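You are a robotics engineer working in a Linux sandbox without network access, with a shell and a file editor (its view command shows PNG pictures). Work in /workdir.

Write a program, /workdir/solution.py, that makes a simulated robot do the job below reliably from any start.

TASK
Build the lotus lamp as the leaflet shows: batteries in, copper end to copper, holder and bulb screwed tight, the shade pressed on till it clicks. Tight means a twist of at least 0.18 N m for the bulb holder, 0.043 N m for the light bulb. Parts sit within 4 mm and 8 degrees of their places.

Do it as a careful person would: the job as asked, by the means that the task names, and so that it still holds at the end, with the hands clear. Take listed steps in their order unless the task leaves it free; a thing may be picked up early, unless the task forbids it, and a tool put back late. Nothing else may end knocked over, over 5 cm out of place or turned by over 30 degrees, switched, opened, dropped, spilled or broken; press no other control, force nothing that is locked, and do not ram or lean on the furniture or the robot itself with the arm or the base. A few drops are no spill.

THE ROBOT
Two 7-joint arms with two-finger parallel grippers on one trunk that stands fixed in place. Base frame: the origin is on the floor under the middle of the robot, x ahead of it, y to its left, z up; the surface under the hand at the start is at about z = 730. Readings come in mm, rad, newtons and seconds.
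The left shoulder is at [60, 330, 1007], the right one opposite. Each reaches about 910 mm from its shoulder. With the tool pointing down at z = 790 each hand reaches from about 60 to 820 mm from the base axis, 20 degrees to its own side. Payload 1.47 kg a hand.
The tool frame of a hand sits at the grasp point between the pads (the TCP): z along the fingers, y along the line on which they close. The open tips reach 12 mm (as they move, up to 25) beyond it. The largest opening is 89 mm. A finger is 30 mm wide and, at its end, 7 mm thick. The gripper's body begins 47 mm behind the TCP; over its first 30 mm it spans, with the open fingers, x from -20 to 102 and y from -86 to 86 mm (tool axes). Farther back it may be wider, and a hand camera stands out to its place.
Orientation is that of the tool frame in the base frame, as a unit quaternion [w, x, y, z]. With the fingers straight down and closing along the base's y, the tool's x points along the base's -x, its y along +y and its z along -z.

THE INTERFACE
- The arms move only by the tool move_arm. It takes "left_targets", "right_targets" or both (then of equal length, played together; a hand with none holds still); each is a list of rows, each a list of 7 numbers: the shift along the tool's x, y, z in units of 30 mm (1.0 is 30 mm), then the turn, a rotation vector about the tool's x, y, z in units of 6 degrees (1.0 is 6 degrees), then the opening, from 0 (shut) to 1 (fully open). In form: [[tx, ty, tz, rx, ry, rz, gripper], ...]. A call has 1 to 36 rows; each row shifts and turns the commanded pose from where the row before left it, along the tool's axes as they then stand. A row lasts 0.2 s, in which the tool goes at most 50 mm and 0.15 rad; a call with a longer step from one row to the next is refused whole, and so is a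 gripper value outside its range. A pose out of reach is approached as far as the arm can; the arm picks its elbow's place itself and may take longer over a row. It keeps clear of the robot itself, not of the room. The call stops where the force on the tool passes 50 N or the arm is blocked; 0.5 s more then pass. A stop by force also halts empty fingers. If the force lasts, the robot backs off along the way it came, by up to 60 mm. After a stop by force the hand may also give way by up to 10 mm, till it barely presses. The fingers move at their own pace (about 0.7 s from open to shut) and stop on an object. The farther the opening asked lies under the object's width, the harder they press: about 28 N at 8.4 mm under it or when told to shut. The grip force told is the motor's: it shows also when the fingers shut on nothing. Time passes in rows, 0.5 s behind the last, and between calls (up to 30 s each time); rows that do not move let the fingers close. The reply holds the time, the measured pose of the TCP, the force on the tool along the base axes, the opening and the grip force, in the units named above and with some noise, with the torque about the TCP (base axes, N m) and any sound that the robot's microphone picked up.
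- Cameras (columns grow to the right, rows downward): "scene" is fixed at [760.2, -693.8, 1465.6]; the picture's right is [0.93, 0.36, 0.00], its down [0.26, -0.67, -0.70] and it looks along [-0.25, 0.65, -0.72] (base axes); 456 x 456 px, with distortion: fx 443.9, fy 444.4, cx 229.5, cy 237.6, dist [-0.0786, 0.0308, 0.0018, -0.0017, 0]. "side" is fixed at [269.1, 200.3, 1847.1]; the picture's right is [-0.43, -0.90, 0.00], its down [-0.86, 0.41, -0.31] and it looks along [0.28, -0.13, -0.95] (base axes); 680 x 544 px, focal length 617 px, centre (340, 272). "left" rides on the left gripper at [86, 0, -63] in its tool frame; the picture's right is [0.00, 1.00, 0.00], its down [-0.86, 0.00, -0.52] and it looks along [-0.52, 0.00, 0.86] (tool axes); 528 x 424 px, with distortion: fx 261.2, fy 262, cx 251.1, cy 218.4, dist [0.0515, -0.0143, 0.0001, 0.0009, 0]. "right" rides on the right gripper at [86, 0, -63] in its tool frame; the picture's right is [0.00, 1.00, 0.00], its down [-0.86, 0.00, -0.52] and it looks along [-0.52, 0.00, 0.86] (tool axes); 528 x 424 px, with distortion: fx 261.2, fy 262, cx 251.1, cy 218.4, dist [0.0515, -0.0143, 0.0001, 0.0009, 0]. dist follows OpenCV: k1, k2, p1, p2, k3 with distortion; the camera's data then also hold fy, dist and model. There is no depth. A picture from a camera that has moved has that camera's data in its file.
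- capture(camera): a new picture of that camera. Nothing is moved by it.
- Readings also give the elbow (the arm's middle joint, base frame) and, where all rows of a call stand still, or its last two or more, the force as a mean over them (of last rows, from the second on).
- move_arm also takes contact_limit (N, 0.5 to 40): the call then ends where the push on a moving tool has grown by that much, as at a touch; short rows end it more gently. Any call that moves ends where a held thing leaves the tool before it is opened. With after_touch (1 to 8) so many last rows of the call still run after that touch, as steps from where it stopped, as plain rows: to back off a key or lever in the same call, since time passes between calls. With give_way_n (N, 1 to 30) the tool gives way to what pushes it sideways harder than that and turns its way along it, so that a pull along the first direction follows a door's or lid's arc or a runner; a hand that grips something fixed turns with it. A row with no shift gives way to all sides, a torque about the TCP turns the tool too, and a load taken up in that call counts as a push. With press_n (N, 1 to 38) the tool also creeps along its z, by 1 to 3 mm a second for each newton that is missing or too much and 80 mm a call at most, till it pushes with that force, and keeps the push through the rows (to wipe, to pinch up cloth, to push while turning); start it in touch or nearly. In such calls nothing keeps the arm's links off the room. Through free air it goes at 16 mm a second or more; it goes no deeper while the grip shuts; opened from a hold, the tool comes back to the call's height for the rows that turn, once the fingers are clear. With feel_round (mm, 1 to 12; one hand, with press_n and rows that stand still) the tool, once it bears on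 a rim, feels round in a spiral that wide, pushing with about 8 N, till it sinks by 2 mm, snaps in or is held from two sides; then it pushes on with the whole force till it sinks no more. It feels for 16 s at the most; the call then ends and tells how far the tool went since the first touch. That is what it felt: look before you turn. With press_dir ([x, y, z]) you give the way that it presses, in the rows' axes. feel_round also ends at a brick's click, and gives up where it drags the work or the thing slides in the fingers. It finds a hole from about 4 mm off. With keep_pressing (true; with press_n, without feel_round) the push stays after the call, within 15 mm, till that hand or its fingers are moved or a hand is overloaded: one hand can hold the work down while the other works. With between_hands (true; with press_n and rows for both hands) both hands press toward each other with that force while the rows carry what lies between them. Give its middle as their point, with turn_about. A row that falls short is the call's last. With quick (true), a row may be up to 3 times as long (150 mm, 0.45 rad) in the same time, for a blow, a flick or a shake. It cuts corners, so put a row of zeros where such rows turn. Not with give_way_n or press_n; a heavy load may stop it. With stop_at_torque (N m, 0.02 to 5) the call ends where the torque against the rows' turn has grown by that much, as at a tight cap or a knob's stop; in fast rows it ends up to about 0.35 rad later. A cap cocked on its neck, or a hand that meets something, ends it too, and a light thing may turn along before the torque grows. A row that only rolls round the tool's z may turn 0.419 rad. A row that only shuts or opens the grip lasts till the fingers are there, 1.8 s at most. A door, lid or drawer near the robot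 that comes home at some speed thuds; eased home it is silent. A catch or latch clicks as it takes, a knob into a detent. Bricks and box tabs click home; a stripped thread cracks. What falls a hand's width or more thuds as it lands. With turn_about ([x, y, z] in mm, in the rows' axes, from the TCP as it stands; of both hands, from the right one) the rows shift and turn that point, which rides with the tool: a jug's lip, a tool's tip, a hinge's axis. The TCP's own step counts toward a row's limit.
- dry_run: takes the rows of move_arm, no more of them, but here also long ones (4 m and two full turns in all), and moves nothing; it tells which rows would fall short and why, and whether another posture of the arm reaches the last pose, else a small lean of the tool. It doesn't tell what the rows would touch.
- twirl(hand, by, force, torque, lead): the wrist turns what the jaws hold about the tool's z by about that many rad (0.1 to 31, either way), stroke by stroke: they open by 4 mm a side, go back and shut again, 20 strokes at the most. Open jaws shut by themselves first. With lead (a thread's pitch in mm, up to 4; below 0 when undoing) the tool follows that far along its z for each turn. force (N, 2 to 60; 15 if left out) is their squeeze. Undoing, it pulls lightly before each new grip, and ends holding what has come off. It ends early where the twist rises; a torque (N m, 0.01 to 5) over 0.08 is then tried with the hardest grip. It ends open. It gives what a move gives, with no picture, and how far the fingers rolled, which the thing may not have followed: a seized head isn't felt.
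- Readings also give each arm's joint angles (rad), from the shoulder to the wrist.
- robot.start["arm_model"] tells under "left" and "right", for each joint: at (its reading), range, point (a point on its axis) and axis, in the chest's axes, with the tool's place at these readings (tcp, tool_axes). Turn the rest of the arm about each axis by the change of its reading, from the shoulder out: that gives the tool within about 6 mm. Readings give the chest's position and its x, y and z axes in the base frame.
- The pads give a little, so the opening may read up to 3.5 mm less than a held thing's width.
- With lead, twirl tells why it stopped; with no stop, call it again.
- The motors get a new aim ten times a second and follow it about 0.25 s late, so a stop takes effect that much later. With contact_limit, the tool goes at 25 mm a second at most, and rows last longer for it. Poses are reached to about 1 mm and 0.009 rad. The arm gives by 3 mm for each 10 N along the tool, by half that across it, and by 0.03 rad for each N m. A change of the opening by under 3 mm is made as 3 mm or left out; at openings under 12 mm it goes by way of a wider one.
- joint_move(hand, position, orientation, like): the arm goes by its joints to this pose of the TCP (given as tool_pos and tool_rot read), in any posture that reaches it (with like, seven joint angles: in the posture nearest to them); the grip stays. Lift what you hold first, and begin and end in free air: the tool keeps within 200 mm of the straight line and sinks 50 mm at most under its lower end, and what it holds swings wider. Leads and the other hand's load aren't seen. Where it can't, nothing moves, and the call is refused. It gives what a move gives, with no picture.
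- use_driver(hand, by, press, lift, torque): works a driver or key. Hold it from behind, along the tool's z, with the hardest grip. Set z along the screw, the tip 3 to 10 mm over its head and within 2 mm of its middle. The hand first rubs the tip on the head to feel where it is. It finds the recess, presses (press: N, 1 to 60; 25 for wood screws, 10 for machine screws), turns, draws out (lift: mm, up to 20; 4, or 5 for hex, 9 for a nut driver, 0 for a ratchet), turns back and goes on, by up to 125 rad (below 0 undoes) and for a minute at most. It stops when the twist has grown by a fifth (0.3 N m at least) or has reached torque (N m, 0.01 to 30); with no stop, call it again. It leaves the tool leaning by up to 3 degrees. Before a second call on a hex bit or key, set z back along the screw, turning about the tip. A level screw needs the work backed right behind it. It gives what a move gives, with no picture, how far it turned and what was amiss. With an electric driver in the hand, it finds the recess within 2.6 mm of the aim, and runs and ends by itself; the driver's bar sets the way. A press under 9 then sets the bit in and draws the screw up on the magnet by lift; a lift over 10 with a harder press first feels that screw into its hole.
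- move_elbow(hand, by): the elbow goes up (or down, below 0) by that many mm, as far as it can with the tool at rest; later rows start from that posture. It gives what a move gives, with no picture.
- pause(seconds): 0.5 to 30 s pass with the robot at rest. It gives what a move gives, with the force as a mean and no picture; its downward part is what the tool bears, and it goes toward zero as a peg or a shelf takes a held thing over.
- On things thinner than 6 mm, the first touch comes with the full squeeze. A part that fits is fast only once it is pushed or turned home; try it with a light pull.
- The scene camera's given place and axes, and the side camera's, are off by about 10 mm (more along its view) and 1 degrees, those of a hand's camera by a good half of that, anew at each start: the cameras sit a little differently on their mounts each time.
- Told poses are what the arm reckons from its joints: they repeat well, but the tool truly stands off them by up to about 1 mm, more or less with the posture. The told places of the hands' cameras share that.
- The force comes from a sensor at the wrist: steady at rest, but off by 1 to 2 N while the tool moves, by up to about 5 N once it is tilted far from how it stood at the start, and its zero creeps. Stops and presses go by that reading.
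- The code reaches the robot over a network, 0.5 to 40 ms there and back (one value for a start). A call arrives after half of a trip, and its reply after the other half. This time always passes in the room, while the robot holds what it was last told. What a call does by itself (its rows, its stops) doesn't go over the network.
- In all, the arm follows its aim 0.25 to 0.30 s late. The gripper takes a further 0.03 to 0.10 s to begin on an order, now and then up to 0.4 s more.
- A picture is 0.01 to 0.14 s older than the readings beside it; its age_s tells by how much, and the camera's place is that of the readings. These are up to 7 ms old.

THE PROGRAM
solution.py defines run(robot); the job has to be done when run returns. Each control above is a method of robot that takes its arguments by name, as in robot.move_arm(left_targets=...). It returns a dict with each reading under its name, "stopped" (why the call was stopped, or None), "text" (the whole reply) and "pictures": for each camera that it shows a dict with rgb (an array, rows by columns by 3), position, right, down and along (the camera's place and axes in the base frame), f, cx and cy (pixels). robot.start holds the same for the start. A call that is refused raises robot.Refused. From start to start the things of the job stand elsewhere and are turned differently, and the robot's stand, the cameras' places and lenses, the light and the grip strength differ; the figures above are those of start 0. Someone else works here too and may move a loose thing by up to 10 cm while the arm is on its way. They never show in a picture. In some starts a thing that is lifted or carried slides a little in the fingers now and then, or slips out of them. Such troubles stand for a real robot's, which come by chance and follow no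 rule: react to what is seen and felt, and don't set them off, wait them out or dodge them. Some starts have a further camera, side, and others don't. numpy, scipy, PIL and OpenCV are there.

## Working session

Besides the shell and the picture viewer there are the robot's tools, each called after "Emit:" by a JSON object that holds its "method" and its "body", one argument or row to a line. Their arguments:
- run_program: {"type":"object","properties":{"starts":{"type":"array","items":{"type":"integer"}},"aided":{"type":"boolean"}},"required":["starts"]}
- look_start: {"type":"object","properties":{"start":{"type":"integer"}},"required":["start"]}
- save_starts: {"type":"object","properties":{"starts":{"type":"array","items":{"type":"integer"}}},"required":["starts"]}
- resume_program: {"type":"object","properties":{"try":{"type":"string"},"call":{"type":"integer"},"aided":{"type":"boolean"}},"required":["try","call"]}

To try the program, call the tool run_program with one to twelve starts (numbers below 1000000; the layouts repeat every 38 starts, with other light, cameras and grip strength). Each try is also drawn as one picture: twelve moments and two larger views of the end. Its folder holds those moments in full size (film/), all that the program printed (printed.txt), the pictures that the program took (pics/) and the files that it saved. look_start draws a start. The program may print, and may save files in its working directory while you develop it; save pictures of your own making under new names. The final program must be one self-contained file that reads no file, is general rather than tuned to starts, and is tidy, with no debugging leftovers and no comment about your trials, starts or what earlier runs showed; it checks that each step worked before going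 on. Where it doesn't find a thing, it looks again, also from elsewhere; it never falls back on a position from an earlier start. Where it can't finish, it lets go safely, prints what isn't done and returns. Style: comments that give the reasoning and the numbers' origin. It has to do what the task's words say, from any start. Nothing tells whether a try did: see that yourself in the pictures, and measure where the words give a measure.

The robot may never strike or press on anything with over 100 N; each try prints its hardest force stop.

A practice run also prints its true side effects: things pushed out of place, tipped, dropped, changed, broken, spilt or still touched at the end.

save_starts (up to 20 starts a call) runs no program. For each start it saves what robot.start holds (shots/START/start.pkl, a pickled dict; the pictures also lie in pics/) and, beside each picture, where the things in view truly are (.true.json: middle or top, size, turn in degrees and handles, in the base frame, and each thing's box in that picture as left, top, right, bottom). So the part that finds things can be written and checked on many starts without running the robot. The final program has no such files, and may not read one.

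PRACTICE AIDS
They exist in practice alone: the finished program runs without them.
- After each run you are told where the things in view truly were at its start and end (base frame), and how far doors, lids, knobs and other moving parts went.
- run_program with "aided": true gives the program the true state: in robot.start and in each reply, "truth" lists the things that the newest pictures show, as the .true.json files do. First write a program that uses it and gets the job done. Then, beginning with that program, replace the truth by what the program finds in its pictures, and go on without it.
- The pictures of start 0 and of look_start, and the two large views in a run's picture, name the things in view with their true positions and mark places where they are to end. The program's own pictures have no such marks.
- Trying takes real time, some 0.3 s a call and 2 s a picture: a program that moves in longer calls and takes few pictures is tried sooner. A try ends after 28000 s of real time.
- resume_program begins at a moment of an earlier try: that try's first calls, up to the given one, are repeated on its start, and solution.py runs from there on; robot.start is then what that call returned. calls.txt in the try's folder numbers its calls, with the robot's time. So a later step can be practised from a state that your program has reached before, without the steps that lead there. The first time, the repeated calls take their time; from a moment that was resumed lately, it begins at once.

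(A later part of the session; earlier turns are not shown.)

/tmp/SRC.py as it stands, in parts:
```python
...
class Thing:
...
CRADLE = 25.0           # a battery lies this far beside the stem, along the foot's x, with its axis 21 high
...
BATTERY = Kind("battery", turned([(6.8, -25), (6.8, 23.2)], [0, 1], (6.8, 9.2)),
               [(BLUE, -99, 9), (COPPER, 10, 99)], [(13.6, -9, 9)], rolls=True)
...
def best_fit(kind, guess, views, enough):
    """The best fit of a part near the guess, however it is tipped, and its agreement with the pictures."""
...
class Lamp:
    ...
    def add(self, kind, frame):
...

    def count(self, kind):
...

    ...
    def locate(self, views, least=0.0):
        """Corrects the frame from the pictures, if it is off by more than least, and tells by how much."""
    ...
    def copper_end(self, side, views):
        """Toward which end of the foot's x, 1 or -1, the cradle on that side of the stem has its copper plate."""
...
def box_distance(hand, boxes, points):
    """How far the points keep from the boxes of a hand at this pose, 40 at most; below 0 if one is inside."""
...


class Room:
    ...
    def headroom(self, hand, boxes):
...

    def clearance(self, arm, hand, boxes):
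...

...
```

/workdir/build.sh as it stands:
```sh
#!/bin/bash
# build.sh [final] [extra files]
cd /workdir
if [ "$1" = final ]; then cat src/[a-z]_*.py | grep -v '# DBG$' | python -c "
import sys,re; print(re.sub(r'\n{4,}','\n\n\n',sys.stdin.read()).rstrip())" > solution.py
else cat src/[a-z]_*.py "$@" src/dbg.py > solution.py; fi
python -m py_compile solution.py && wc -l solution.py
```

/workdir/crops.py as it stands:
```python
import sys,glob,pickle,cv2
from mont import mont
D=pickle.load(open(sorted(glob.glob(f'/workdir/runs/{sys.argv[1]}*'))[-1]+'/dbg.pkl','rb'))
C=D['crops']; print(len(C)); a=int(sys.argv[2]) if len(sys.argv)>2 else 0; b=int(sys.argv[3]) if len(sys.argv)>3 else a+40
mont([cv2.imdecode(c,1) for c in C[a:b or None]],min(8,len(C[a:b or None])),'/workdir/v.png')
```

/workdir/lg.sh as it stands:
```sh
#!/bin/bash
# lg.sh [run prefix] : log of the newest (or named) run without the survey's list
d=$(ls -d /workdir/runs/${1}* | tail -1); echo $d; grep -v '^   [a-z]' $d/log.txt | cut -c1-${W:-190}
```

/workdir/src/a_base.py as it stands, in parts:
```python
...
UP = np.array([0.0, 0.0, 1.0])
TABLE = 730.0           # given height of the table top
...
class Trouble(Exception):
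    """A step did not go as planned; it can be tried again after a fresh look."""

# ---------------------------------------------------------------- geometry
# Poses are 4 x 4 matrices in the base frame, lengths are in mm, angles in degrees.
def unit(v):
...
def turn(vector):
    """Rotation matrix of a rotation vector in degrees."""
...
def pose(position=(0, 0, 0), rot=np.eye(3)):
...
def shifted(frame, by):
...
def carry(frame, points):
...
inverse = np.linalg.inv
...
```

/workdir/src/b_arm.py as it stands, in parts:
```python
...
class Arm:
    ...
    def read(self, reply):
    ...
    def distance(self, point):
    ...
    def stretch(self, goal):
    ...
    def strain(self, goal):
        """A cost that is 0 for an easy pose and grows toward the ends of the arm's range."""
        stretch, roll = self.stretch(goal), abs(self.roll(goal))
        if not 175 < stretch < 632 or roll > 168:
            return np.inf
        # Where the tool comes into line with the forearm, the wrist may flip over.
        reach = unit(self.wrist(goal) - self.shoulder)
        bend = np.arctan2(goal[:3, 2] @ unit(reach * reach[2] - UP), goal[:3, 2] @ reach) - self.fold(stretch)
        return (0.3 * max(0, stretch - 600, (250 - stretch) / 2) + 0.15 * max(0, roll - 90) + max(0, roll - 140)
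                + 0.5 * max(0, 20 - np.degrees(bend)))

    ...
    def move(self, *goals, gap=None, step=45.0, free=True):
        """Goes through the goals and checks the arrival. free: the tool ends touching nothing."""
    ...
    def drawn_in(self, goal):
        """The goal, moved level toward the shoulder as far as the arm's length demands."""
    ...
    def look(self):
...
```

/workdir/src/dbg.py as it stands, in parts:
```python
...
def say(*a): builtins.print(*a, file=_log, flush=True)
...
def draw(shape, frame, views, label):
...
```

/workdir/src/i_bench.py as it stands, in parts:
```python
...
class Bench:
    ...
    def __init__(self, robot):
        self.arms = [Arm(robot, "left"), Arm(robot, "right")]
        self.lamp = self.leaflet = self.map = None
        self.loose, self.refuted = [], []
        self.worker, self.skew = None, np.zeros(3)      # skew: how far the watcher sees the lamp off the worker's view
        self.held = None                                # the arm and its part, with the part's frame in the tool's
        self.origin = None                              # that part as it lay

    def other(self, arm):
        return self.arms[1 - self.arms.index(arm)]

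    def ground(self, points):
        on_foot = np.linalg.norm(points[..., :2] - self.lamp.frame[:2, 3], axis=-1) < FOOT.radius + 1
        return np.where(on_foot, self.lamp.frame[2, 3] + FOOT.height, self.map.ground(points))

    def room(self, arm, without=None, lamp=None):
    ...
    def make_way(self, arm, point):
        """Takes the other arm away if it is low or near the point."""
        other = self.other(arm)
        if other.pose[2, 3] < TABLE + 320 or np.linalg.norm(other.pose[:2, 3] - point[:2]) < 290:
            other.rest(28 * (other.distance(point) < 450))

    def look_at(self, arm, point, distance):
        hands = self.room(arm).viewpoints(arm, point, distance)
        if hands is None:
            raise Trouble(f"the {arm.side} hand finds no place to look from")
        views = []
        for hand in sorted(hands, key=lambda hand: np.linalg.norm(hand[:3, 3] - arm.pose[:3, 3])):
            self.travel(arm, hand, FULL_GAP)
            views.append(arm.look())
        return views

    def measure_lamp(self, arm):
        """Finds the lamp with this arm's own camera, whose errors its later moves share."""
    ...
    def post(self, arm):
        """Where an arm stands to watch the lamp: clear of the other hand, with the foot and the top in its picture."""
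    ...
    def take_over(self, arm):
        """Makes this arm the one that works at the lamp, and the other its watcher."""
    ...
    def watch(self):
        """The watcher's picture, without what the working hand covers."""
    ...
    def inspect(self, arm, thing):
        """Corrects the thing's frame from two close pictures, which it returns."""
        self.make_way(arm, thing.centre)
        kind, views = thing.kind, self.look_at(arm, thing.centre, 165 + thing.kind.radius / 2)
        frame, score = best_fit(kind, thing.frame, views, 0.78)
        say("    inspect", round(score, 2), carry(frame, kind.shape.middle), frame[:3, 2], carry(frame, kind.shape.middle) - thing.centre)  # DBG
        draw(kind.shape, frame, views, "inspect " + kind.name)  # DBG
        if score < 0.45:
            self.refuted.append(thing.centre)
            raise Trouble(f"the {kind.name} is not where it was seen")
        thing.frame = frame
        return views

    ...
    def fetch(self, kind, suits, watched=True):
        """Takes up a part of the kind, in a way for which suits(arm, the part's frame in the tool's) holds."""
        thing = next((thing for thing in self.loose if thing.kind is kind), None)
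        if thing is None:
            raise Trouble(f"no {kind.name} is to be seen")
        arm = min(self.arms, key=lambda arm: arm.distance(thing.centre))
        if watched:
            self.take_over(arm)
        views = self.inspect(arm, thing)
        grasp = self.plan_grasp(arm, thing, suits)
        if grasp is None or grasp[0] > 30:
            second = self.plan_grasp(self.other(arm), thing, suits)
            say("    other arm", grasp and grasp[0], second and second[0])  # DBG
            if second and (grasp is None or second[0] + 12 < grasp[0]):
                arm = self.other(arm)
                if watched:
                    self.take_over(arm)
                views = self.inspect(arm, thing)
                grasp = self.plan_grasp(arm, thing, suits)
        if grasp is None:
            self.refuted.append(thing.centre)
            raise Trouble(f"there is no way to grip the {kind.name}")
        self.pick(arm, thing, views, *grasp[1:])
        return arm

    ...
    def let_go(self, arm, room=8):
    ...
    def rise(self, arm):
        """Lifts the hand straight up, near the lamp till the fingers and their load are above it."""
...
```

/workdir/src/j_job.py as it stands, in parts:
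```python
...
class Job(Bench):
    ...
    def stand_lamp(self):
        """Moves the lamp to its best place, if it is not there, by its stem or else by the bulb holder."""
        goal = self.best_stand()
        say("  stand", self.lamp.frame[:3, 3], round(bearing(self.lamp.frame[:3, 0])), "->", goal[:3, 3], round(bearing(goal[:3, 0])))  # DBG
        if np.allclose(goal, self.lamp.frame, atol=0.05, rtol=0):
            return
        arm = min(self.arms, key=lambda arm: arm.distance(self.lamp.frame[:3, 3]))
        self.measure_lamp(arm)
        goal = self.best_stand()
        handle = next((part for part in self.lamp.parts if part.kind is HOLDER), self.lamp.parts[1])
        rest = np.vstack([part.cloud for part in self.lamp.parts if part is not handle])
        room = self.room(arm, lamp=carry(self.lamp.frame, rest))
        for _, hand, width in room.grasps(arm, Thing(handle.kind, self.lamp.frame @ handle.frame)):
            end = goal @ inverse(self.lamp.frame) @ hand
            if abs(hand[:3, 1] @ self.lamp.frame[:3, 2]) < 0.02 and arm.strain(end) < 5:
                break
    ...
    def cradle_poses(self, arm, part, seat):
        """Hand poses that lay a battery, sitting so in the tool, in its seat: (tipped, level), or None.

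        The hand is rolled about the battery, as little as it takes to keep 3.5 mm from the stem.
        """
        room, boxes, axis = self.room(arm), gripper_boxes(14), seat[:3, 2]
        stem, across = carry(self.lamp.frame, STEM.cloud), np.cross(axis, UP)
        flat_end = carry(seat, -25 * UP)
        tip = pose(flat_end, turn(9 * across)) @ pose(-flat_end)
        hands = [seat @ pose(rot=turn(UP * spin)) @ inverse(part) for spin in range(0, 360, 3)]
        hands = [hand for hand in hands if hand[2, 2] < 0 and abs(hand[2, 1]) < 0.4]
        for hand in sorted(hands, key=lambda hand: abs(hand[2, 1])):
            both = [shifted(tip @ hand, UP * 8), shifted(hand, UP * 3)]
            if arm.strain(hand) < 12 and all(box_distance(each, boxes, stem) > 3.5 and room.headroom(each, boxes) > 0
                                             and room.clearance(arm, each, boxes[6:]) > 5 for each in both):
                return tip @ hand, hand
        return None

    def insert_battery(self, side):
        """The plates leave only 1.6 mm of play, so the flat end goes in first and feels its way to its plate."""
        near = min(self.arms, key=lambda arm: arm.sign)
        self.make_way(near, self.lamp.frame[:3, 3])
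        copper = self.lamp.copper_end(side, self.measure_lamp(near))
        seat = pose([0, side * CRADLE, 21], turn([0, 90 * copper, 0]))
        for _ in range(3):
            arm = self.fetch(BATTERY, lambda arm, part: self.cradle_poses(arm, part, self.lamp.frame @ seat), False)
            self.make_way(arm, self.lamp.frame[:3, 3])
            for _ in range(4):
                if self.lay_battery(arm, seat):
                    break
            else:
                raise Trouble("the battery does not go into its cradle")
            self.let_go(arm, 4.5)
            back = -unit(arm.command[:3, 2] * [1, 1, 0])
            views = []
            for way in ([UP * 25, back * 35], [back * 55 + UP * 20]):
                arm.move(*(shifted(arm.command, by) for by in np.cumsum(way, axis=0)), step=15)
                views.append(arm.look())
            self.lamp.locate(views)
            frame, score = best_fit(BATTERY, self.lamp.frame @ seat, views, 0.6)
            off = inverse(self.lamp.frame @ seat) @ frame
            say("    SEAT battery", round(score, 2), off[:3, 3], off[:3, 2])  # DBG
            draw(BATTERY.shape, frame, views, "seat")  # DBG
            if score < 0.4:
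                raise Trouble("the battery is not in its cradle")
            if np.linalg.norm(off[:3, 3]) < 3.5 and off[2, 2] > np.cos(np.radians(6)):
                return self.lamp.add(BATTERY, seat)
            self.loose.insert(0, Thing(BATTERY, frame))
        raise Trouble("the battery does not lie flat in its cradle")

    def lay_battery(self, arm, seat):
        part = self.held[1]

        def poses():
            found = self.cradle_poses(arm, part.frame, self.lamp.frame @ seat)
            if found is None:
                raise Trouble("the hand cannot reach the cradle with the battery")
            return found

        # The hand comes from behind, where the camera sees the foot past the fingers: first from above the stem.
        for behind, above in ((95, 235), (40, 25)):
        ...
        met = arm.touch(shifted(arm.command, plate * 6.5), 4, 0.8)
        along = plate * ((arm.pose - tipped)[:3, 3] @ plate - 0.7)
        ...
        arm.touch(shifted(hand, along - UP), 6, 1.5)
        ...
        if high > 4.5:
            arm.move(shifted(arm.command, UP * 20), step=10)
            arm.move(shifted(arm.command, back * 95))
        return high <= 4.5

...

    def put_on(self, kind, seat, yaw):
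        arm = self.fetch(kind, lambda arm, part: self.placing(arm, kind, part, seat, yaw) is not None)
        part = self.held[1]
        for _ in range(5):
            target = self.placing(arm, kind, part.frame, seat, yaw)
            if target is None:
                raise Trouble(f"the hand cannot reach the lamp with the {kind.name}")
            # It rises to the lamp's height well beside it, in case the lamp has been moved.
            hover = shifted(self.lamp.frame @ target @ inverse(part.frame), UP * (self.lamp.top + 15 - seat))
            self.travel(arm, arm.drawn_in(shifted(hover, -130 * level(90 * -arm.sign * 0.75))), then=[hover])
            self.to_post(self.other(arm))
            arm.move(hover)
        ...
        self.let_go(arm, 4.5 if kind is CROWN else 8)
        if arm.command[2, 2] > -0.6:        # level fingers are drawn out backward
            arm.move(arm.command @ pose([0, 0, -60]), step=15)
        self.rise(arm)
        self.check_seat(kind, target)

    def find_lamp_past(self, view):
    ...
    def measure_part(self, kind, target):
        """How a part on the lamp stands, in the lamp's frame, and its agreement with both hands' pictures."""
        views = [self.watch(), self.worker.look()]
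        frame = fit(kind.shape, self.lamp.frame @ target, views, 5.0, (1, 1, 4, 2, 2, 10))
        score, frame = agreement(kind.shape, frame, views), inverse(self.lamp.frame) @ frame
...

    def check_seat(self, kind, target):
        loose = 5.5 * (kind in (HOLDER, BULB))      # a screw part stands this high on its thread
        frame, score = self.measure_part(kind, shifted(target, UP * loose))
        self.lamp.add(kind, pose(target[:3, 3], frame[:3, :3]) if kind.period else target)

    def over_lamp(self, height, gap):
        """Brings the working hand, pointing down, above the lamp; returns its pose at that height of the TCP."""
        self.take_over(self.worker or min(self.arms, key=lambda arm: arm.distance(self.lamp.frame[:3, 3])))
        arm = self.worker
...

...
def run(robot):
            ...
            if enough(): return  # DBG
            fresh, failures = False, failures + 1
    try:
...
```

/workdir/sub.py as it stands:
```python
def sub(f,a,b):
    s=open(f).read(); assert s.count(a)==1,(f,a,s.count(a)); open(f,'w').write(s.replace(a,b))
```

```bash
cd /workdir && ./lg.sh
```

```text
/workdir/runs/030_start0
== the first battery at 0 s, call 0, real 0
  mount [-0.76 -7.03  4.49 -0.14 -0.02 -0.33]
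  mount [-2.89  5.52  7.98  0.91  0.61  0.15]
    lamp 0.79 [556.14  78.38 730.  ] 24.3 [-0.02 -0.01]
  stand [556.14  78.38 730.  ] 24 -> [430.  78. 730.] -42
    lamp 0.84 [556.5   77.13 730.  ] 24.4 [ 0.36 -1.25]
    grasp left [556.51  77.16 961.79] [-0. -0. -1.] 1 -58
    gap 7.6
    lifted [  0.3  -0.5 -12.3] [556.4  77.5 976.3]
    lamp 0.87 [429.17  80.27 730.  ] -38.0 [-0.83  2.27]
    copper 1 {1: np.float32(0.053408965), -1: np.float32(1.1533724)}
    inspect 0.91 [ 382.75 -118.73  742.58] [0.98 0.2  0.  ] [-1.08 -0.16  0.21]
    other arm 43.202809090785635 None
    grasp right [ 376.82 -117.73  767.65] [ 0.59  0.05 -0.8 ] -21 in part [-24.79  -4.37  -6.43] [0.8  0.14 0.59]
    last look 0.94 [ 0.14 -0.   -0.01]
    gap 13.9 27.8 [-0.1  0.2  0.5]
    in hand 0.89 [-0.25  0.12 -0.98] [ 0.11 -0.51  0.03] 13.9
    lamp 0.79 [429.42  79.52 730.  ] -38.1 [ 0.25 -0.75]
    in hand 0.95 [ 0.16 -0.03  0.36] [-0.53 -0.08  0.06] 13.9
    lamp 0.85 [429.68  79.77 730.  ] -37.9 [0.26 0.25]
    slid False 0.7688299886806722 [-2.1  2.3  0.6]
    lowered 0.2 [-1.  -0.5  3.1] roll -19
!! TROUBLE the right hand did not arrive (out of reach) ['insert_battery:1481', 'move:230']
== the first battery at 139 s, call 93, real 113
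    lamp 0.81 [429.8   79.76 730.  ] -37.7 [ 0.12 -0.01]
  stand [429.8   79.76 730.  ] -38 -> [429.8   79.76 730.  ] -38
    lamp 0.86 [429.13  80.23 730.  ] -38.0 [-0.67  0.48]
    copper 1 {1: np.float32(-0.072164826), -1: np.float32(1.7024605)}
    inspect 0.91 [ 395.62 -181.91  742.32] [ 0.98  0.2  -0.  ] [-0.74 -0.27  0.22]
    other arm 68.77755885736956 None
    grasp right [ 408.45 -177.15  766.58] [-0.72 -0.2  -0.67] 166 in part [-23.99  -4.23  12.61] [ 0.66  0.12 -0.74]
    last look 0.83 [ 0.97 -0.23 -0.33]
    gap 13.9 28.1 [0.3 0.  0.7]
    in hand 0.76 [-0.34 -0.59 -0.43] [-0.18  0.38  0.07] 13.9
    lamp 0.87 [429.53  80.33 730.  ] -37.9 [0.4  0.09]
    in hand 0.83 [ 0.03 -0.47 -0.12] [ 0.53  1.83 -0.47] 13.9
    lamp 0.82 [429.45  81.22 730.  ] -37.8 [-0.08  0.89]
    slid False 2.415911617346554 [-0.4  0.5  1.3]
    lowered 12.2 [-0.1  0.   0.9] roll 22
    in hand 0.94 [-1.06 -0.14  0.12] [-0.01 -0.63 -0.01] 13.9
    lamp 0.85 [429.65  80.14 730.  ] -37.9 [ 0.2  -1.08]
!! TROUBLE the hand cannot reach the cradle with the battery ['insert_battery:1473', 'lay_battery:1506', 'poses:1501']
== the first battery at 262 s, call 172, real 219
    lamp 0.82 [429.79  79.71 730.  ] -38.0 [ 0.14 -0.42]
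  stand [429.79  79.71 730.  ] -38 -> [429.79  79.71 730.  ] -38
    lamp 0.84 [429.27  80.14 730.  ] -38.0 [-0.52  0.42]
    copper 1 {1: np.float32(-0.050234444), -1: np.float32(1.6082678)}
    inspect 0.89 [ 396.96 -180.57  742.1 ] [0.98 0.21 0.01] [-0.86 -0.16 -0.32]
    other arm 72.24503455973117 None
    grasp right [ 382.53 -185.81  765.52] [ 0.78  0.22 -0.58] -14 in part [-22.18  -8.07 -15.98] [0.55 0.2  0.81]
    last look 0.88 [-0.39  0.35  0.37]
    gap 13.9 27.8 [ 0.7 -0.6  1.2]
    in hand 0.91 [ 0.45 -0.04 -0.59] [-0.72  0.68  0.24] 13.9
    lamp 0.84 [429.21  80.03 730.  ] -37.7 [-0.06 -0.1 ]
    in hand 0.92 [ 0.4  -0.17  0.32] [-0.07 -0.23 -0.01] 13.9
    lamp 0.87 [429.35  79.71 730.  ] -37.8 [ 0.14 -0.32]
    slid False 1.0348062623760035 [0.  1.2 3.4]
    lowered 13.3 [0.6 0.2 0.5] roll -11
!! TROUBLE the right hand did not arrive (out of reach) ['insert_battery:1473', 'lay_battery:1534', 'move:230']
end 385 s, call 251, real 327
```

```bash
cd /workdir && python - <<'EOF'
from sub import sub
f='src/j_job.py'
s=open(f).read()
a=s.index('    def insert_battery('); b=s.index('    def lay_battery(')
s=s[:a]+'''    def insert_battery(self, side):
        arm = self.nearest(self.lamp.frame[:3, 3])
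        if self.placed is None:
            copper = self.lamp.copper_end(side, self.measure_lamp(arm))
            seat = pose([0, side * CRADLE, 21], turn([0, 90 * copper, 0]))
            arm = self.fetch(BATTERY, lambda arm, part: self.cradle_poses(arm, part, self.lamp.frame @ seat), False)
            self.make_way(arm, self.lamp.frame[:3, 3])
            if not any(self.lay_battery(arm, seat) for _ in range(4)):
                raise Trouble("the battery does not go into its cradle")
            self.let_go(arm, 4.5)
            self.placed = seat
            self.back_from_cradle(arm)
        seat = self.placed
        views = self.look_at(arm, carry(self.lamp.frame, seat[:3, 3]), 240)
        self.lamp.locate(views)
        frame, score = best_fit(BATTERY, self.lamp.frame @ seat, views, 0.6)
        off, self.placed = inverse(self.lamp.frame @ seat) @ frame, None
        say("    SEAT battery", round(score, 2), off[:3, 3], off[:3, 2])  # DBG
        draw(BATTERY.shape, frame, views, "seat")  # DBG
        if score < 0.4:
            raise Trouble("the battery is not in its cradle")
        if np.linalg.norm(off[:3, 3]) > 3.5 or abs(off[2, 2]) < np.cos(np.radians(6)):
            self.loose.insert(0, Thing(BATTERY, frame))
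            raise Askew("the battery does not lie flat in its cradle")
        self.lamp.add(BATTERY, seat)

    @staticmethod
    def back_from_cradle(arm):
        """Draws the hand out past the stem; only then may it swerve toward the shoulder."""
        back = -unit(arm.command[:3, 2] * [1, 1, 0])
        arm.move(shifted(arm.command, UP * 18), shifted(arm.command, UP * 22 + back * 28),
                 arm.drawn_in(shifted(arm.command, UP * 45 + back * 95)), step=15)

'''+s[b:]
open(f,'w').write(s)
sub(f,'''    def lay_battery(self, arm, seat):
''','''    def lay_battery(self, arm, seat):
        """The plates leave only 1.6 mm of play, so the flat end goes in first and feels its way to its plate."""
''')
sub(f,'''            arm.move(shifted(arm.command, UP * 20), step=10)
            arm.move(shifted(arm.command, back * 95))
''','''            self.back_from_cradle(arm)
''')
sub(f,'''            if arm.strain(hand) < 12 and all(box_distance(each, boxes, stem) > 3.5 and room.headroom(each, boxes) > 0
                                             and room.clearance(arm, each, boxes[6:]) > 5 for each in both):
''','''            easy = arm.strain(hand) < 15 and arm.stretch(shifted(hand, UP * 25 - 40 * unit(hand[:3, 2] * [1, 1, 0]))) < 636
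            if easy and all(box_distance(each, boxes, stem) > 3.5 and room.headroom(each, boxes) > 0
                            and room.clearance(arm, each, boxes[6:]) > 5 for each in both):
''')
sub(f,'''    def put_on(self, kind, seat, yaw):
        arm = self.fetch(''','''    def put_on(self, kind, seat, yaw):
        if self.placed is None:
            arm, self.placed = self.bring(kind, seat, yaw)
            if arm.command[2, 2] > -0.6:        # level fingers are drawn out backward
                arm.move(arm.command @ pose([0, 0, -60]), step=15)
            self.rise(arm)
        self.check_seat(kind, self.placed)

    def bring(self, kind, seat, yaw):
        """Fetches a part and lets it go on the lamp; returns the arm and the frame that the part should have."""
        arm = self.fetch(''')
sub(f,'''        if arm.command[2, 2] > -0.6:        # level fingers are drawn out backward
            arm.move(arm.command @ pose([0, 0, -60]), step=15)
        self.rise(arm)
        self.check_seat(kind, target)
''','''        return arm, target
''')
sub(f,'''        views = [self.watch(), self.worker.look()]
''','''        self.take_over(self.worker or self.nearest(self.lamp.frame[:3, 3]))
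        views = [self.watch(), self.worker.look()]
''')
sub(f,'''        frame, score = self.measure_part(kind, shifted(target, UP * loose))
''','''        frame, score = self.measure_part(kind, shifted(target, UP * loose))
        self.placed = None
''')
sub(f,"self.take_over(self.worker or min(self.arms, key=lambda arm: arm.distance(self.lamp.frame[:3, 3])))","self.take_over(self.worker or self.nearest(self.lamp.frame[:3, 3]))")
sub(f,"        arm = min(self.arms, key=lambda arm: arm.distance(self.lamp.frame[:3, 3]))\n","        arm = self.nearest(self.lamp.frame[:3, 3])\n")
sub(f,"fresh, failures = False, failures + 1","fresh, failures = isinstance(trouble, Askew), failures + 1")
sub('src/a_base.py','''# ---------------------------------------------------------------- geometry''','''class Askew(Trouble):
    """A part has been seen to sit badly; it can be taken again from there without a fresh look."""


# ---------------------------------------------------------------- geometry''')
f='src/i_bench.py'
sub(f,"        arm = min(self.arms, key=lambda arm: arm.distance(thing.centre))\n","        arm = self.nearest(thing.centre)\n")
sub(f,'''    def ground(self''','''    def nearest(self, point):
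        return min(self.arms, key=lambda arm: arm.distance(point))

    def ground(self''')
sub(f,'''        self.origin = None                              # that part as it lay
''','''        self.origin = None                              # that part as it lay
        self.placed = None                              # the seat of a part that is let go but not yet checked
''')
sub(f,'''        self.make_way(arm, thing.centre)
''','')
sub(f,'''    def look_at(self, arm, point, distance):
''','''    def look_at(self, arm, point, distance):
        self.make_way(arm, point)
''')
sub(f,'''        """Takes the other arm away if it is low or near the point."""
        other = self.other(arm)
        if other.pose[2, 3] < TABLE + 320 or np.linalg.norm(other.pose[:2, 3] - point[:2]) < 290:
''','''        """Takes the other arm away if it is low or near the point, unless it has to watch the lamp there."""
        other = self.other(arm)
        if np.linalg.norm((other.pose - self.post(other))[:3, 3]) < 25 and self.lamp.count(BATTERY) == 2 \\
                and (point[1] - self.lamp.frame[1, 3]) * other.sign < 20:
            return
        if other.pose[2, 3] < TABLE + 320 or np.linalg.norm(other.pose[:2, 3] - point[:2]) < 290:
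''')
sub('src/b_arm.py',"+ 0.5 * max(0, 20 - np.degrees(bend)))","+ 0.25 * max(0, 20 - np.degrees(bend)))")
EOF
./build.sh
```

```text
1821 solution.py
```

Emit:
{"method": "run_program", "body": {
  "starts": [0]
}}

```text
start 0: the program ran to its end; ended at 781 s after 599 calls; force stops 0; side effects: lotus tier2 is still touched; picture: runs/031_start0/film.png
truly, at the start (base frame, mm): lamp foot middle [555.0, 79.0, 844.0], turned 114.0 degrees; battery middle [384.0, -119.0, 743.0], turned -78.0 degrees; battery middle [397.0, -182.0, 743.0], turned -78.0 degrees; foot cover middle [619.0, -357.0, 756.0], turned 93.0 degrees; stem sleeve middle [601.0, -263.0, 744.0], turned 143.0 degrees; leaf pair middle [657.0, -90.0, 743.0], turned 23.0 degrees; stem sleeve middle [452.0, -219.0, 744.0], turned -13.0 degrees; leaf pair middle [667.0, -179.0, 743.0], turned -168.0 degrees; stem sleeve middle [606.0, -17.0, 738.0], turned -177.0 degrees; calyx middle [466.0, 348.0, 743.0], turned 173.0 degrees; large petal tier middle [658.0, 482.0, 752.0], turned -62.0 degrees; spacer middle [508.0, 541.0, 740.0], turned 50.0 degrees; medium petal tier middle [593.0, 257.0, 757.0], turned 151.0 degrees; spacer middle [377.0, 260.0, 740.0], turned -16.0 degrees; small petal tier middle [368.0, 474.0, 758.0], turned -39.0 degrees; stamen crown middle [460.0, 267.0, 741.0], turned -97.0 degrees
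truly, at the end (base frame, mm): lamp foot middle [431.0, 78.0, 844.0], turned 43.0 degrees; battery middle [413.0, 61.0, 751.0], turned -137.0 degrees; battery middle [451.0, 95.0, 751.0], turned 43.0 degrees; foot cover middle [431.0, 79.0, 764.0], turned -173.0 degrees; stem sleeve middle [432.0, 78.0, 792.0], turned -123.0 degrees; leaf pair middle [432.0, 79.0, 835.0], turned 14.0 degrees; stem sleeve middle [432.0, 79.0, 820.0], turned 75.0 degrees; leaf pair middle [432.0, 78.0, 807.0], turned -85.0 degrees; stem sleeve middle [432.0, 78.0, 847.0], turned 135.0 degrees; calyx middle [430.0, 82.0, 862.0], turned 114.0 degrees; large petal tier middle [432.0, 78.0, 885.0], turned 164.0 degrees; spacer middle [432.0, 78.0, 915.0], turned -64.0 degrees; medium petal tier middle [432.0, 78.0, 915.0], turned 73.0 degrees; spacer middle [431.0, 78.0, 890.0], turned -99.0 degrees; small petal tier middle [376.0, 469.0, 758.0], turned -43.0 degrees; stamen crown middle [460.0, 267.0, 741.0], turned -97.0 degrees
At the small petal tier at 190 mm: the fingers did not close on the small petal tier.
At the small petal tier at 190 mm: the fingers did not close on the small petal tier.
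At the small petal tier at 190 mm: the fingers did not close on the small petal tier.
```

```bash
cd /workdir && ./lg.sh
```

```text
/workdir/runs/031_start0
== the first battery at 0 s, call 0, real 0
  mount [-0.08 -7.51  3.88 -0.19 -0.1  -0.35]
  mount [-1.79  5.14  7.72  0.87  0.49  0.14]
    lamp 0.8 [556.11  78.19 730.  ] 24.3 [-0.01  0.  ]
  stand [556.11  78.19 730.  ] 24 -> [432.  76. 730.] -42
    lamp 0.83 [556.56  76.69 730.  ] 24.5 [ 0.46 -1.5 ]
    grasp left [556.57  76.72 972.79] [-0. -0. -1.] 2 -58
    gap 7.6
    lifted [  0.1  -0.6 -12.4] [556.4  75.9 986.6]
    lamp 0.84 [432.28  76.51 730.  ] -46.6 [0.28 0.51]
    copper 1 {1: np.float32(-0.005150889), -1: np.float32(1.1092108)}
    inspect 0.91 [ 396.33 -182.94  742.57] [0.98 0.2  0.  ] [-0.42 -0.81  0.17]
    other arm 50.75511681164296 None
    grasp right [ 382.62 -187.82  765.59] [ 0.78  0.21 -0.59] -15 in part [-21.72  -7.9  -15.3 ] [0.55 0.2  0.81]
    last look 0.86 [-0.13  0.07  0.02]
    gap 13.5 28.3 [0.2 0.5 0.6]
    in hand 0.9 [ 1.17  0.31 -0.72] [-0.6  -0.01  0.02] 13.5
    lamp 0.87 [431.68  78.26 730.  ] -45.9 [-0.59  1.75]
    in hand 0.93 [ 0.26 -0.02 -0.  ] [ 0.26 -1.22  0.15] 13.5
    lamp 0.9 [432.12  78.23 730.  ] -46.3 [ 0.44 -0.03]
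    slid False 1.1192614671730603 [-1.5  1.6  0.5]
    lowered 1.1 [-0.8 -0.9  4.4] roll -17
    lamp 0.86 [431.36  77.85 730.  ] -46.6 [-0.76 -0.38]
    SEAT battery 0.86 [ 0.37  0.15 -0.76] [-0.01 -0.01  1.  ]
== the second battery at 153 s, call 97, real 130
    lamp 0.84 [432.76  76.44 730.  ] -47.0 [ 1.4  -1.41]
    copper -1 {1: np.float32(1.0745623), -1: np.float32(-0.0014023995)}
    inspect 0.89 [ 383.37 -119.24  742.42] [0.98 0.2  0.  ] [-0.78 -0.47 -1.08]
    other arm 33.393211253574606 None
    grasp right [ 377.32 -118.22  767.65] [ 0.59  0.05 -0.8 ] -21 in part [-24.96  -4.4   -6.55] [0.8  0.14 0.59]
    last look 0.92 [-0.1  -0.02 -0.07]
    gap 13.9 27.3 [-0.2  0.3  0.3]
    in hand 0.91 [ 0.06  0.02 -0.08] [-0.17 -1.04 -0.09] 13.9
    lamp 0.86 [432.04  78.16 730.  ] -46.4 [-0.72  1.72]
    in hand 0.95 [ 0.19 -0.1   0.25] [ 0.21  0.12 -0.  ] 13.9
    lamp 0.83 [431.47  78.06 730.  ] -46.6 [-0.58 -0.1 ]
    slid False 0.9039022595071112 [ 2.2 -0.9  0.7]
    lowered -0.1 [-0.2 -0.7  2.9] roll -16
    lamp 0.86 [431.68  77.57 730.  ] -46.8 [ 0.21 -0.5 ]
    SEAT battery 0.88 [-0.3 -0.2 -0.6] [0.02 0.   1.  ]
== the foot cover at 14 mm at 212 s, call 141, real 183
    lamp 0.86 [431.82  77.74 730.  ] -46.8 [0.14 0.17]
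    skew [ 0.33  0.15 -0.8 ]
    inspect 0.79 [ 619.2  -357.37  755.79] [ 0. -0.  1.] [-0.2 -0.4  0.4]
    grasp right [ 619.22 -357.47  787.66] [-0.  0. -1.] 3 in part [-0.    0.   51.87] [ 0.  0. -1.]
    last look 0.83 [0.2  0.04 0.06]
    gap 24.1 27.7 [-0.2  0.1  0.8]
    lamp 0.81 [431.95  78.02 730.  ] -46.9 [0.13 0.28]
    in hand 0.7 [0.34 0.8  0.56] [ 0.12  0.28 -0.01] 24.1
    entry False -15.4 [-0.3  0.1  0. ] lowest 145.0
    lamp 0.78 [431.96  77.95 730.  ] -46.9 [0.14 0.21]
    down to 145.2 beside [-0.25  0.11]
    HEARD heard: thud
    SEAT foot cover 0.65 [-0.66  0.74 -0.35] [-0.21  0.02  0.  ]
== the stem sleeve at 54 mm at 249 s, call 177, real 222
    inspect 0.96 [ 600.83 -263.09  743.42] [-0.    0.01 -1.  ] [-0.3  -0.11  0.61]
    grasp right [ 600.88 -263.18  762.38] [-0.    0.01 -1.  ] 3 in part [ 0.   -0.   26.96] [-0. -0. -1.]
    last look 0.94 [-0.02 -0.13 -0.02]
    gap 18.2 27.8 [-0.4 -0.1  0.7]
    lamp 0.73 [431.87  78.89 730.  ] -46.8 [0.06 1.15]
    in hand 0.72 [-0.92  0.29  1.42] [ 0.02 -0.19  0.01] 18.2
    entry False -14.8 [-1.   2.5  1.2] lowest 171.0
    lamp 0.75 [431.94  78.76 730.  ] -46.8 [0.12 1.03]
    down to 171.3 beside [-0.34  0.75]
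    HEARD heard: thud
    SEAT stem sleeve 0.53 [-0.    0.61  0.28] [-0.14  0.02 -0.  ]
== the leaf pair at 70 mm at 278 s, call 204, real 254
    inspect 0.93 [ 667.34 -179.11  741.42] [ 0.   -0.01  1.  ] [-0.19 -0.44  0.68]
    grasp right [ 667.35 -179.29  763.32] [-0.    0.01 -1.  ] -2 in part [ 0.   0.  27.9] [-0. -0. -1.]
    last look 0.88 [ 0.13 -0.14  0.22]
    gap 22.1 28.1 [-0.3 -0.3  0.2]
    lamp 0.7 [431.82  78.72 730.  ] -46.8 [0.01 0.99]
    in hand 0.84 [-0.07  0.51  0.78] [ 0.19  0.23 -0.36] 22.1
    entry False -15.1 [-0.2 -0.3  0.2] lowest 169.0
    lamp 0.69 [431.86  78.7  730.  ] -46.8 [0.04 0.96]
    down to 169.2 beside [-0.48  0.03]
    SEAT leaf pair 0.84 [-0.23  0.17  0.09] [ 0.    0.05 -8.42]
== the stem sleeve at 82 mm at 308 s, call 231, real 286
    inspect 0.96 [ 452.   -219.29  743.45] [-0.01  0.   -1.  ] [-0.33 -0.41  0.57]
    grasp right [ 452.14 -219.33  762.41] [-0.01  0.   -1.  ] 4 in part [ 0.    0.   26.96] [-0.  0. -1.]
    last look 0.9 [ 0.09 -0.21 -0.22]
    gap 17.5 27.5 [ 0.  -0.4  0.5]
    lamp 0.77 [431.81  78.26 730.  ] -46.7 [-0.    0.52]
    in hand 0.7 [-0.93  0.1   1.91] [0.02 0.28 0.  ] 17.5
    entry False -14.1 [-0.5  2.2  1.4] lowest 171.0
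    lamp 0.77 [431.94  78.09 730.  ] -46.7 [0.13 0.35]
    down to 171.2 beside [-0.44  0.71]
    SEAT stem sleeve 0.63 [-0.15  0.21  0.08] [ 0.01 -0.22 -0.  ]
== the leaf pair at 98 mm at 338 s, call 258, real 326
    inspect 0.94 [656.71 -90.51 740.92] [0.19 0.03 0.98] [-0.29 -0.31  1.37]
    grasp right [660.77 -89.79 762.43] [-0.19 -0.03 -0.98] 1 in part [ 0.   0.  27.9] [-0.  0. -1.]
    last look 0.75 [ 0.24 -0.54 -0.15]
    gap 22.1 27.5 [ 0.1 -0.5  1. ]
    lamp 0.75 [431.83  78.02 730.  ] -46.8 [0.02 0.28]
    in hand 0.86 [-1.39  0.19  1.37] [ 0.87  0.4  -0.49] 22.1
    entry False -15.3 [-0.4 -0.3  0.4] lowest 169.0
    lamp 0.75 [432.03  78.3  730.  ] -46.6 [0.21 0.57]
    down to 168.6 beside [ 0.14 -0.46]
    SEAT leaf pair 0.81 [-0.36  0.11 -0.2 ] [0.42 0.46 1.01]
== the stem sleeve at 110 mm at 367 s, call 285, real 360
    inspect 0.93 [606.33 -17.51 737.74] [ 0.05 -1.   -0.01] [ 0.04 -0.49  1.2 ]
    grasp right [606.25 -12.28 756.55] [-0.01  0.01 -1.  ] 63 in part [18.45 -3.25 13.5 ] [-0.98  0.17 -0.  ]
    last look 0.85 [0.43 0.19 0.24]
    gap 16.5 28.1 [-0.1 -0.3  0.4]
    lamp 0.78 [431.9   78.46 730.  ] -46.8 [0.08 0.72]
    in hand 0.83 [1.27 0.36 0.31] [-0.26  0.69  0.11] 16.5
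    entry False -15.2 [1.2 0.1 0.9] lowest 117.0
    lamp 0.75 [431.92  78.73 730.  ] -46.8 [0.11 0.99]
    down to 117.6 beside [ 0.27 -0.17]
    SEAT stem sleeve 0.77 [0.25 0.3  0.48] [-0.21  0.2   0.  ]
== the calyx at 126 mm at 402 s, call 313, real 404
    lamp 0.8 [432.65  76.62 730.  ] -46.8 [ 0.83 -1.12]
    skew [-1.11  1.91 -0.82]
    inspect 0.94 [470.92 346.56 742.66] [ 0. -0.  1.] [-0.66 -0.71 -1.76]
    grasp left [471.01 346.49 767.43] [-0.  0. -1.] -3 in part [-0.    0.   31.77] [ 0.  0. -1.]
    last look 0.9 [-0.25  0.27  0.2 ]
    gap 26.1 28.1 [-0.2 -0.3  0.2]
    lamp 0.84 [432.7   76.74 730.  ] -47.0 [0.05 0.12]
    in hand 0.85 [-1.28  0.71  0.69] [ 0.07 -0.03  0.93] 26.1
    entry False -15.3 [-0.8 -1.2  0.3] lowest 165.0
    lamp 0.85 [432.82  76.61 730.  ] -47.0 [ 0.17 -0.01]
    down to 211.0 beside [-0.42 -0.43]
    SEAT calyx 0.8 [-0.27 -1.14  0.54] [-0.05  0.01 -1.31]
== the large petal tier at 140 mm at 444 s, call 349, real 447
    inspect 0.9 [660.25 480.6  744.27] [-0.01  0.    1.  ] [-0.11 -0.06 -0.77]
    grasp left [660.1  480.64 770.17] [ 0.01 -0.   -1.  ] 3 in part [ 0.  -0.  33.9] [ 0. -0. -1.]
    last look 0.9 [-0.1   0.07  0.07]
    gap 21.4 27.9 [-0.1 -0.4  0.1]
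    lamp 0.85 [432.59  76.68 730.  ] -46.8 [-0.05  0.06]
    in hand 0.78 [-0.08  0.25  0.75] [-0.4  -0.27  0.25] 21.4
    entry True 0.7 [-0.2 -0.6  0. ] lowest 163.0
    FELT -79.1 [ -2.9   0.2 -79.8]  [ 0.  -0.3 -0.1]
    lamp 0.83 [432.75  76.83 730.  ] -46.7 [0.11 0.21]
    down to 148.9 beside [-2.53  0.11]
    SEAT large petal tier 0.77 [-1.32 -0.57 -1.59] [0.42 0.04 0.7 ]
== the spacer at 156 mm at 484 s, call 376, real 516
    inspect 0.87 [378.31 260.29 740.53] [-0.02 -0.01 -1.  ] [ 0.59  1.06 -0.57]
    grasp left [378.65 260.49 762.56] [-0.02 -0.01 -1.  ] 2 in part [ 0.   -0.   26.53] [ 0. -0. -1.]
    last look 0.9 [-0.92 -1.46 -0.75]
    gap 18.2 27.5 [-0.5 -0.2  0.6]
    lamp 0.8 [432.74  76.46 730.  ] -46.7 [ 0.09 -0.16]
    in hand 0.83 [-0.    0.16  0.88] [-0.09 -0.04 -0.01] 18.2
    entry False -15.0 [-2.5 -1.   0.5] lowest 171.0
    lamp 0.8 [432.89  76.45 730.  ] -46.7 [ 0.24 -0.17]
    down to 210.8 beside [-0.65  0.31]
    SEAT spacer 0.62 [-0.47 -0.57 -0.01] [0.11 0.09 0.  ]
== the medium petal tier at 165 mm at 518 s, call 403, real 559
    inspect 0.84 [593.82 255.4  743.47] [-0.01 -0.    1.  ] [-0.76 -0.78 -1.34]
    grasp left [593.69 255.35 769.87] [ 0.01  0.   -1.  ] -11 in part [ 0.   0.  34.4] [ 0.  0. -1.]
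    last look 0.83 [-0.36 -0.15 -0.14]
    touched 1.9
    gap 21.4 28.0 [-0.2 -0.2  0.2]
    lamp 0.8 [432.81  76.5  730.  ] -46.7 [ 0.16 -0.12]
    in hand 0.7 [-0.13  0.29  0.69] [-0.31 -0.36 -0.15] 21.4
    entry True -0.5 [-0.2 -0.2  0. ] lowest 163.0
    FELT -63.3 [ -0.6   0.  -62.8] stopped in row 2 (left hand): it sank and bears again, or is held from two sides; the commanded pose is now the measured one [-0.6 -0.6  1.6]
    lamp 0.79 [432.89  76.6  730.  ] -46.8 [ 0.25 -0.02]
    down to 164.7 beside [-1.31  0.24]
    SEAT medium petal tier 0.78 [-1.14 -0.52 -0.6 ] [ 0.21 -0.18 -0.97]
== the spacer at 181 mm at 554 s, call 431, real 638
    inspect 0.87 [509.82 540.23 740.22] [0.02 0.01 1.  ] [-0.34 -0.31 -2.19]
    grasp left [510.19 540.38 762.45] [-0.02 -0.01 -1.  ] 1 in part [ 0.    0.   26.74] [-0.  0. -1.]
    last look 0.89 [-0.13  0.27  0.15]
    gap 16.8 27.7 [-0.3  0.1  0.1]
    lamp 0.8 [432.93  76.64 730.  ] -46.7 [0.29 0.02]
    in hand 0.82 [-0.45  0.09  0.52] [-0.08  0.7   0.03] 16.8
    entry True 0.3 [-0.6 -0.1  0.2] lowest 183.0
    FELT -47.1 [ -0.9  -0.1 -47.4] stopped in row 2 (left hand): it sank and bears again, or is held from two sides; the commanded pose is now the measured one [-0.6 -0.4  1.3]
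    lamp 0.79 [433.01  76.5  730.  ] -47.0 [ 0.37 -0.11]
    down to 180.9 beside [-0.78 -0.11]
    SEAT spacer 0.6 [-0.4  -0.74 -0.29] [ 0.12  0.04 -0.  ]
== the small petal tier at 190 mm at 589 s, call 458, real 700
    inspect 0.76 [369.95 473.17 744.2 ] [-0.01 -0.01  1.  ] [-0.44 -0.1  -0.9 ]
    grasp left [369.78 473.   771.6 ] [ 0.01  0.01 -1.  ] -4 in part [-0.  -0.  35.4] [-0. -0. -1.]
    last look 0.79 [-0.11  0.11 -0.09]
    touched 3.9
    gap 0.0 23.0 [-0.1 -0.1  0.3]
!! TROUBLE the fingers did not close on the small petal tier ['put_on:1577', 'bring:1585', 'fetch:1277', 'pick:1305']
== the small petal tier at 190 mm at 607 s, call 471, real 718
    lamp 0.73 [432.65  77.44 730.  ] -46.7 [0.01 0.82]
  stand [432.65  77.44 730.  ] -47 -> [432.65  77.44 730.  ] -47
    lamp 0.73 [432.68  76.38 730.  ] -46.6 [ 0.03 -1.06]
    skew [-0.64  2.66 -1.73]
    inspect 0.71 [372.87 472.39 744.2 ] [-0.   -0.01  1.  ] [-0.26 -0.36 -0.79]
    grasp left [372.83 472.22 771.6 ] [ 0.    0.01 -1.  ] -4 in part [ 0.   0.  35.4] [-0.  0. -1.]
    last look 0.8 [-0.11  0.1  -0.02]
    touched 4.5
    gap 0.0 21.1 [-0.4 -0.1  0.2]
!! TROUBLE the fingers did not close on the small petal tier ['put_on:1577', 'bring:1585', 'fetch:1277', 'pick:1305']
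== the small petal tier at 190 mm at 694 s, call 535, real 797
    lamp 0.72 [432.91  77.3  730.  ] -46.5 [0.23 0.92]
  stand [432.91  77.3  730.  ] -47 -> [432.91  77.3  730.  ] -47
    lamp 0.73 [432.51  76.41 729.99] -46.6 [-0.4  -0.89]
    skew [-0.5   2.4  -1.34]
    inspect 0.82 [374.93 472.59 744.51] [-0.01  0.01  1.  ] [ 0.01 -0.34 -0.62]
    grasp left [374.69 472.79 771.91] [ 0.01 -0.01 -1.  ] -6 in part [-0.  -0.  35.4] [ 0.  0. -1.]
    last look 0.78 [-0.07  0.2   0.22]
    touched 3.8
    gap 0.0 22.8 [0.2 0.1 2.3]
!! TROUBLE the fingers did not close on the small petal tier ['put_on:1577', 'bring:1585', 'fetch:1277', 'pick:1305']
end 782 s, call 599, real 877
```

```bash
cd /workdir && python crops.py 031 0 40 && cp v.png v1.png && python crops.py 031 -40 0 && cp v.png v2.png
```

```text
126
126
```

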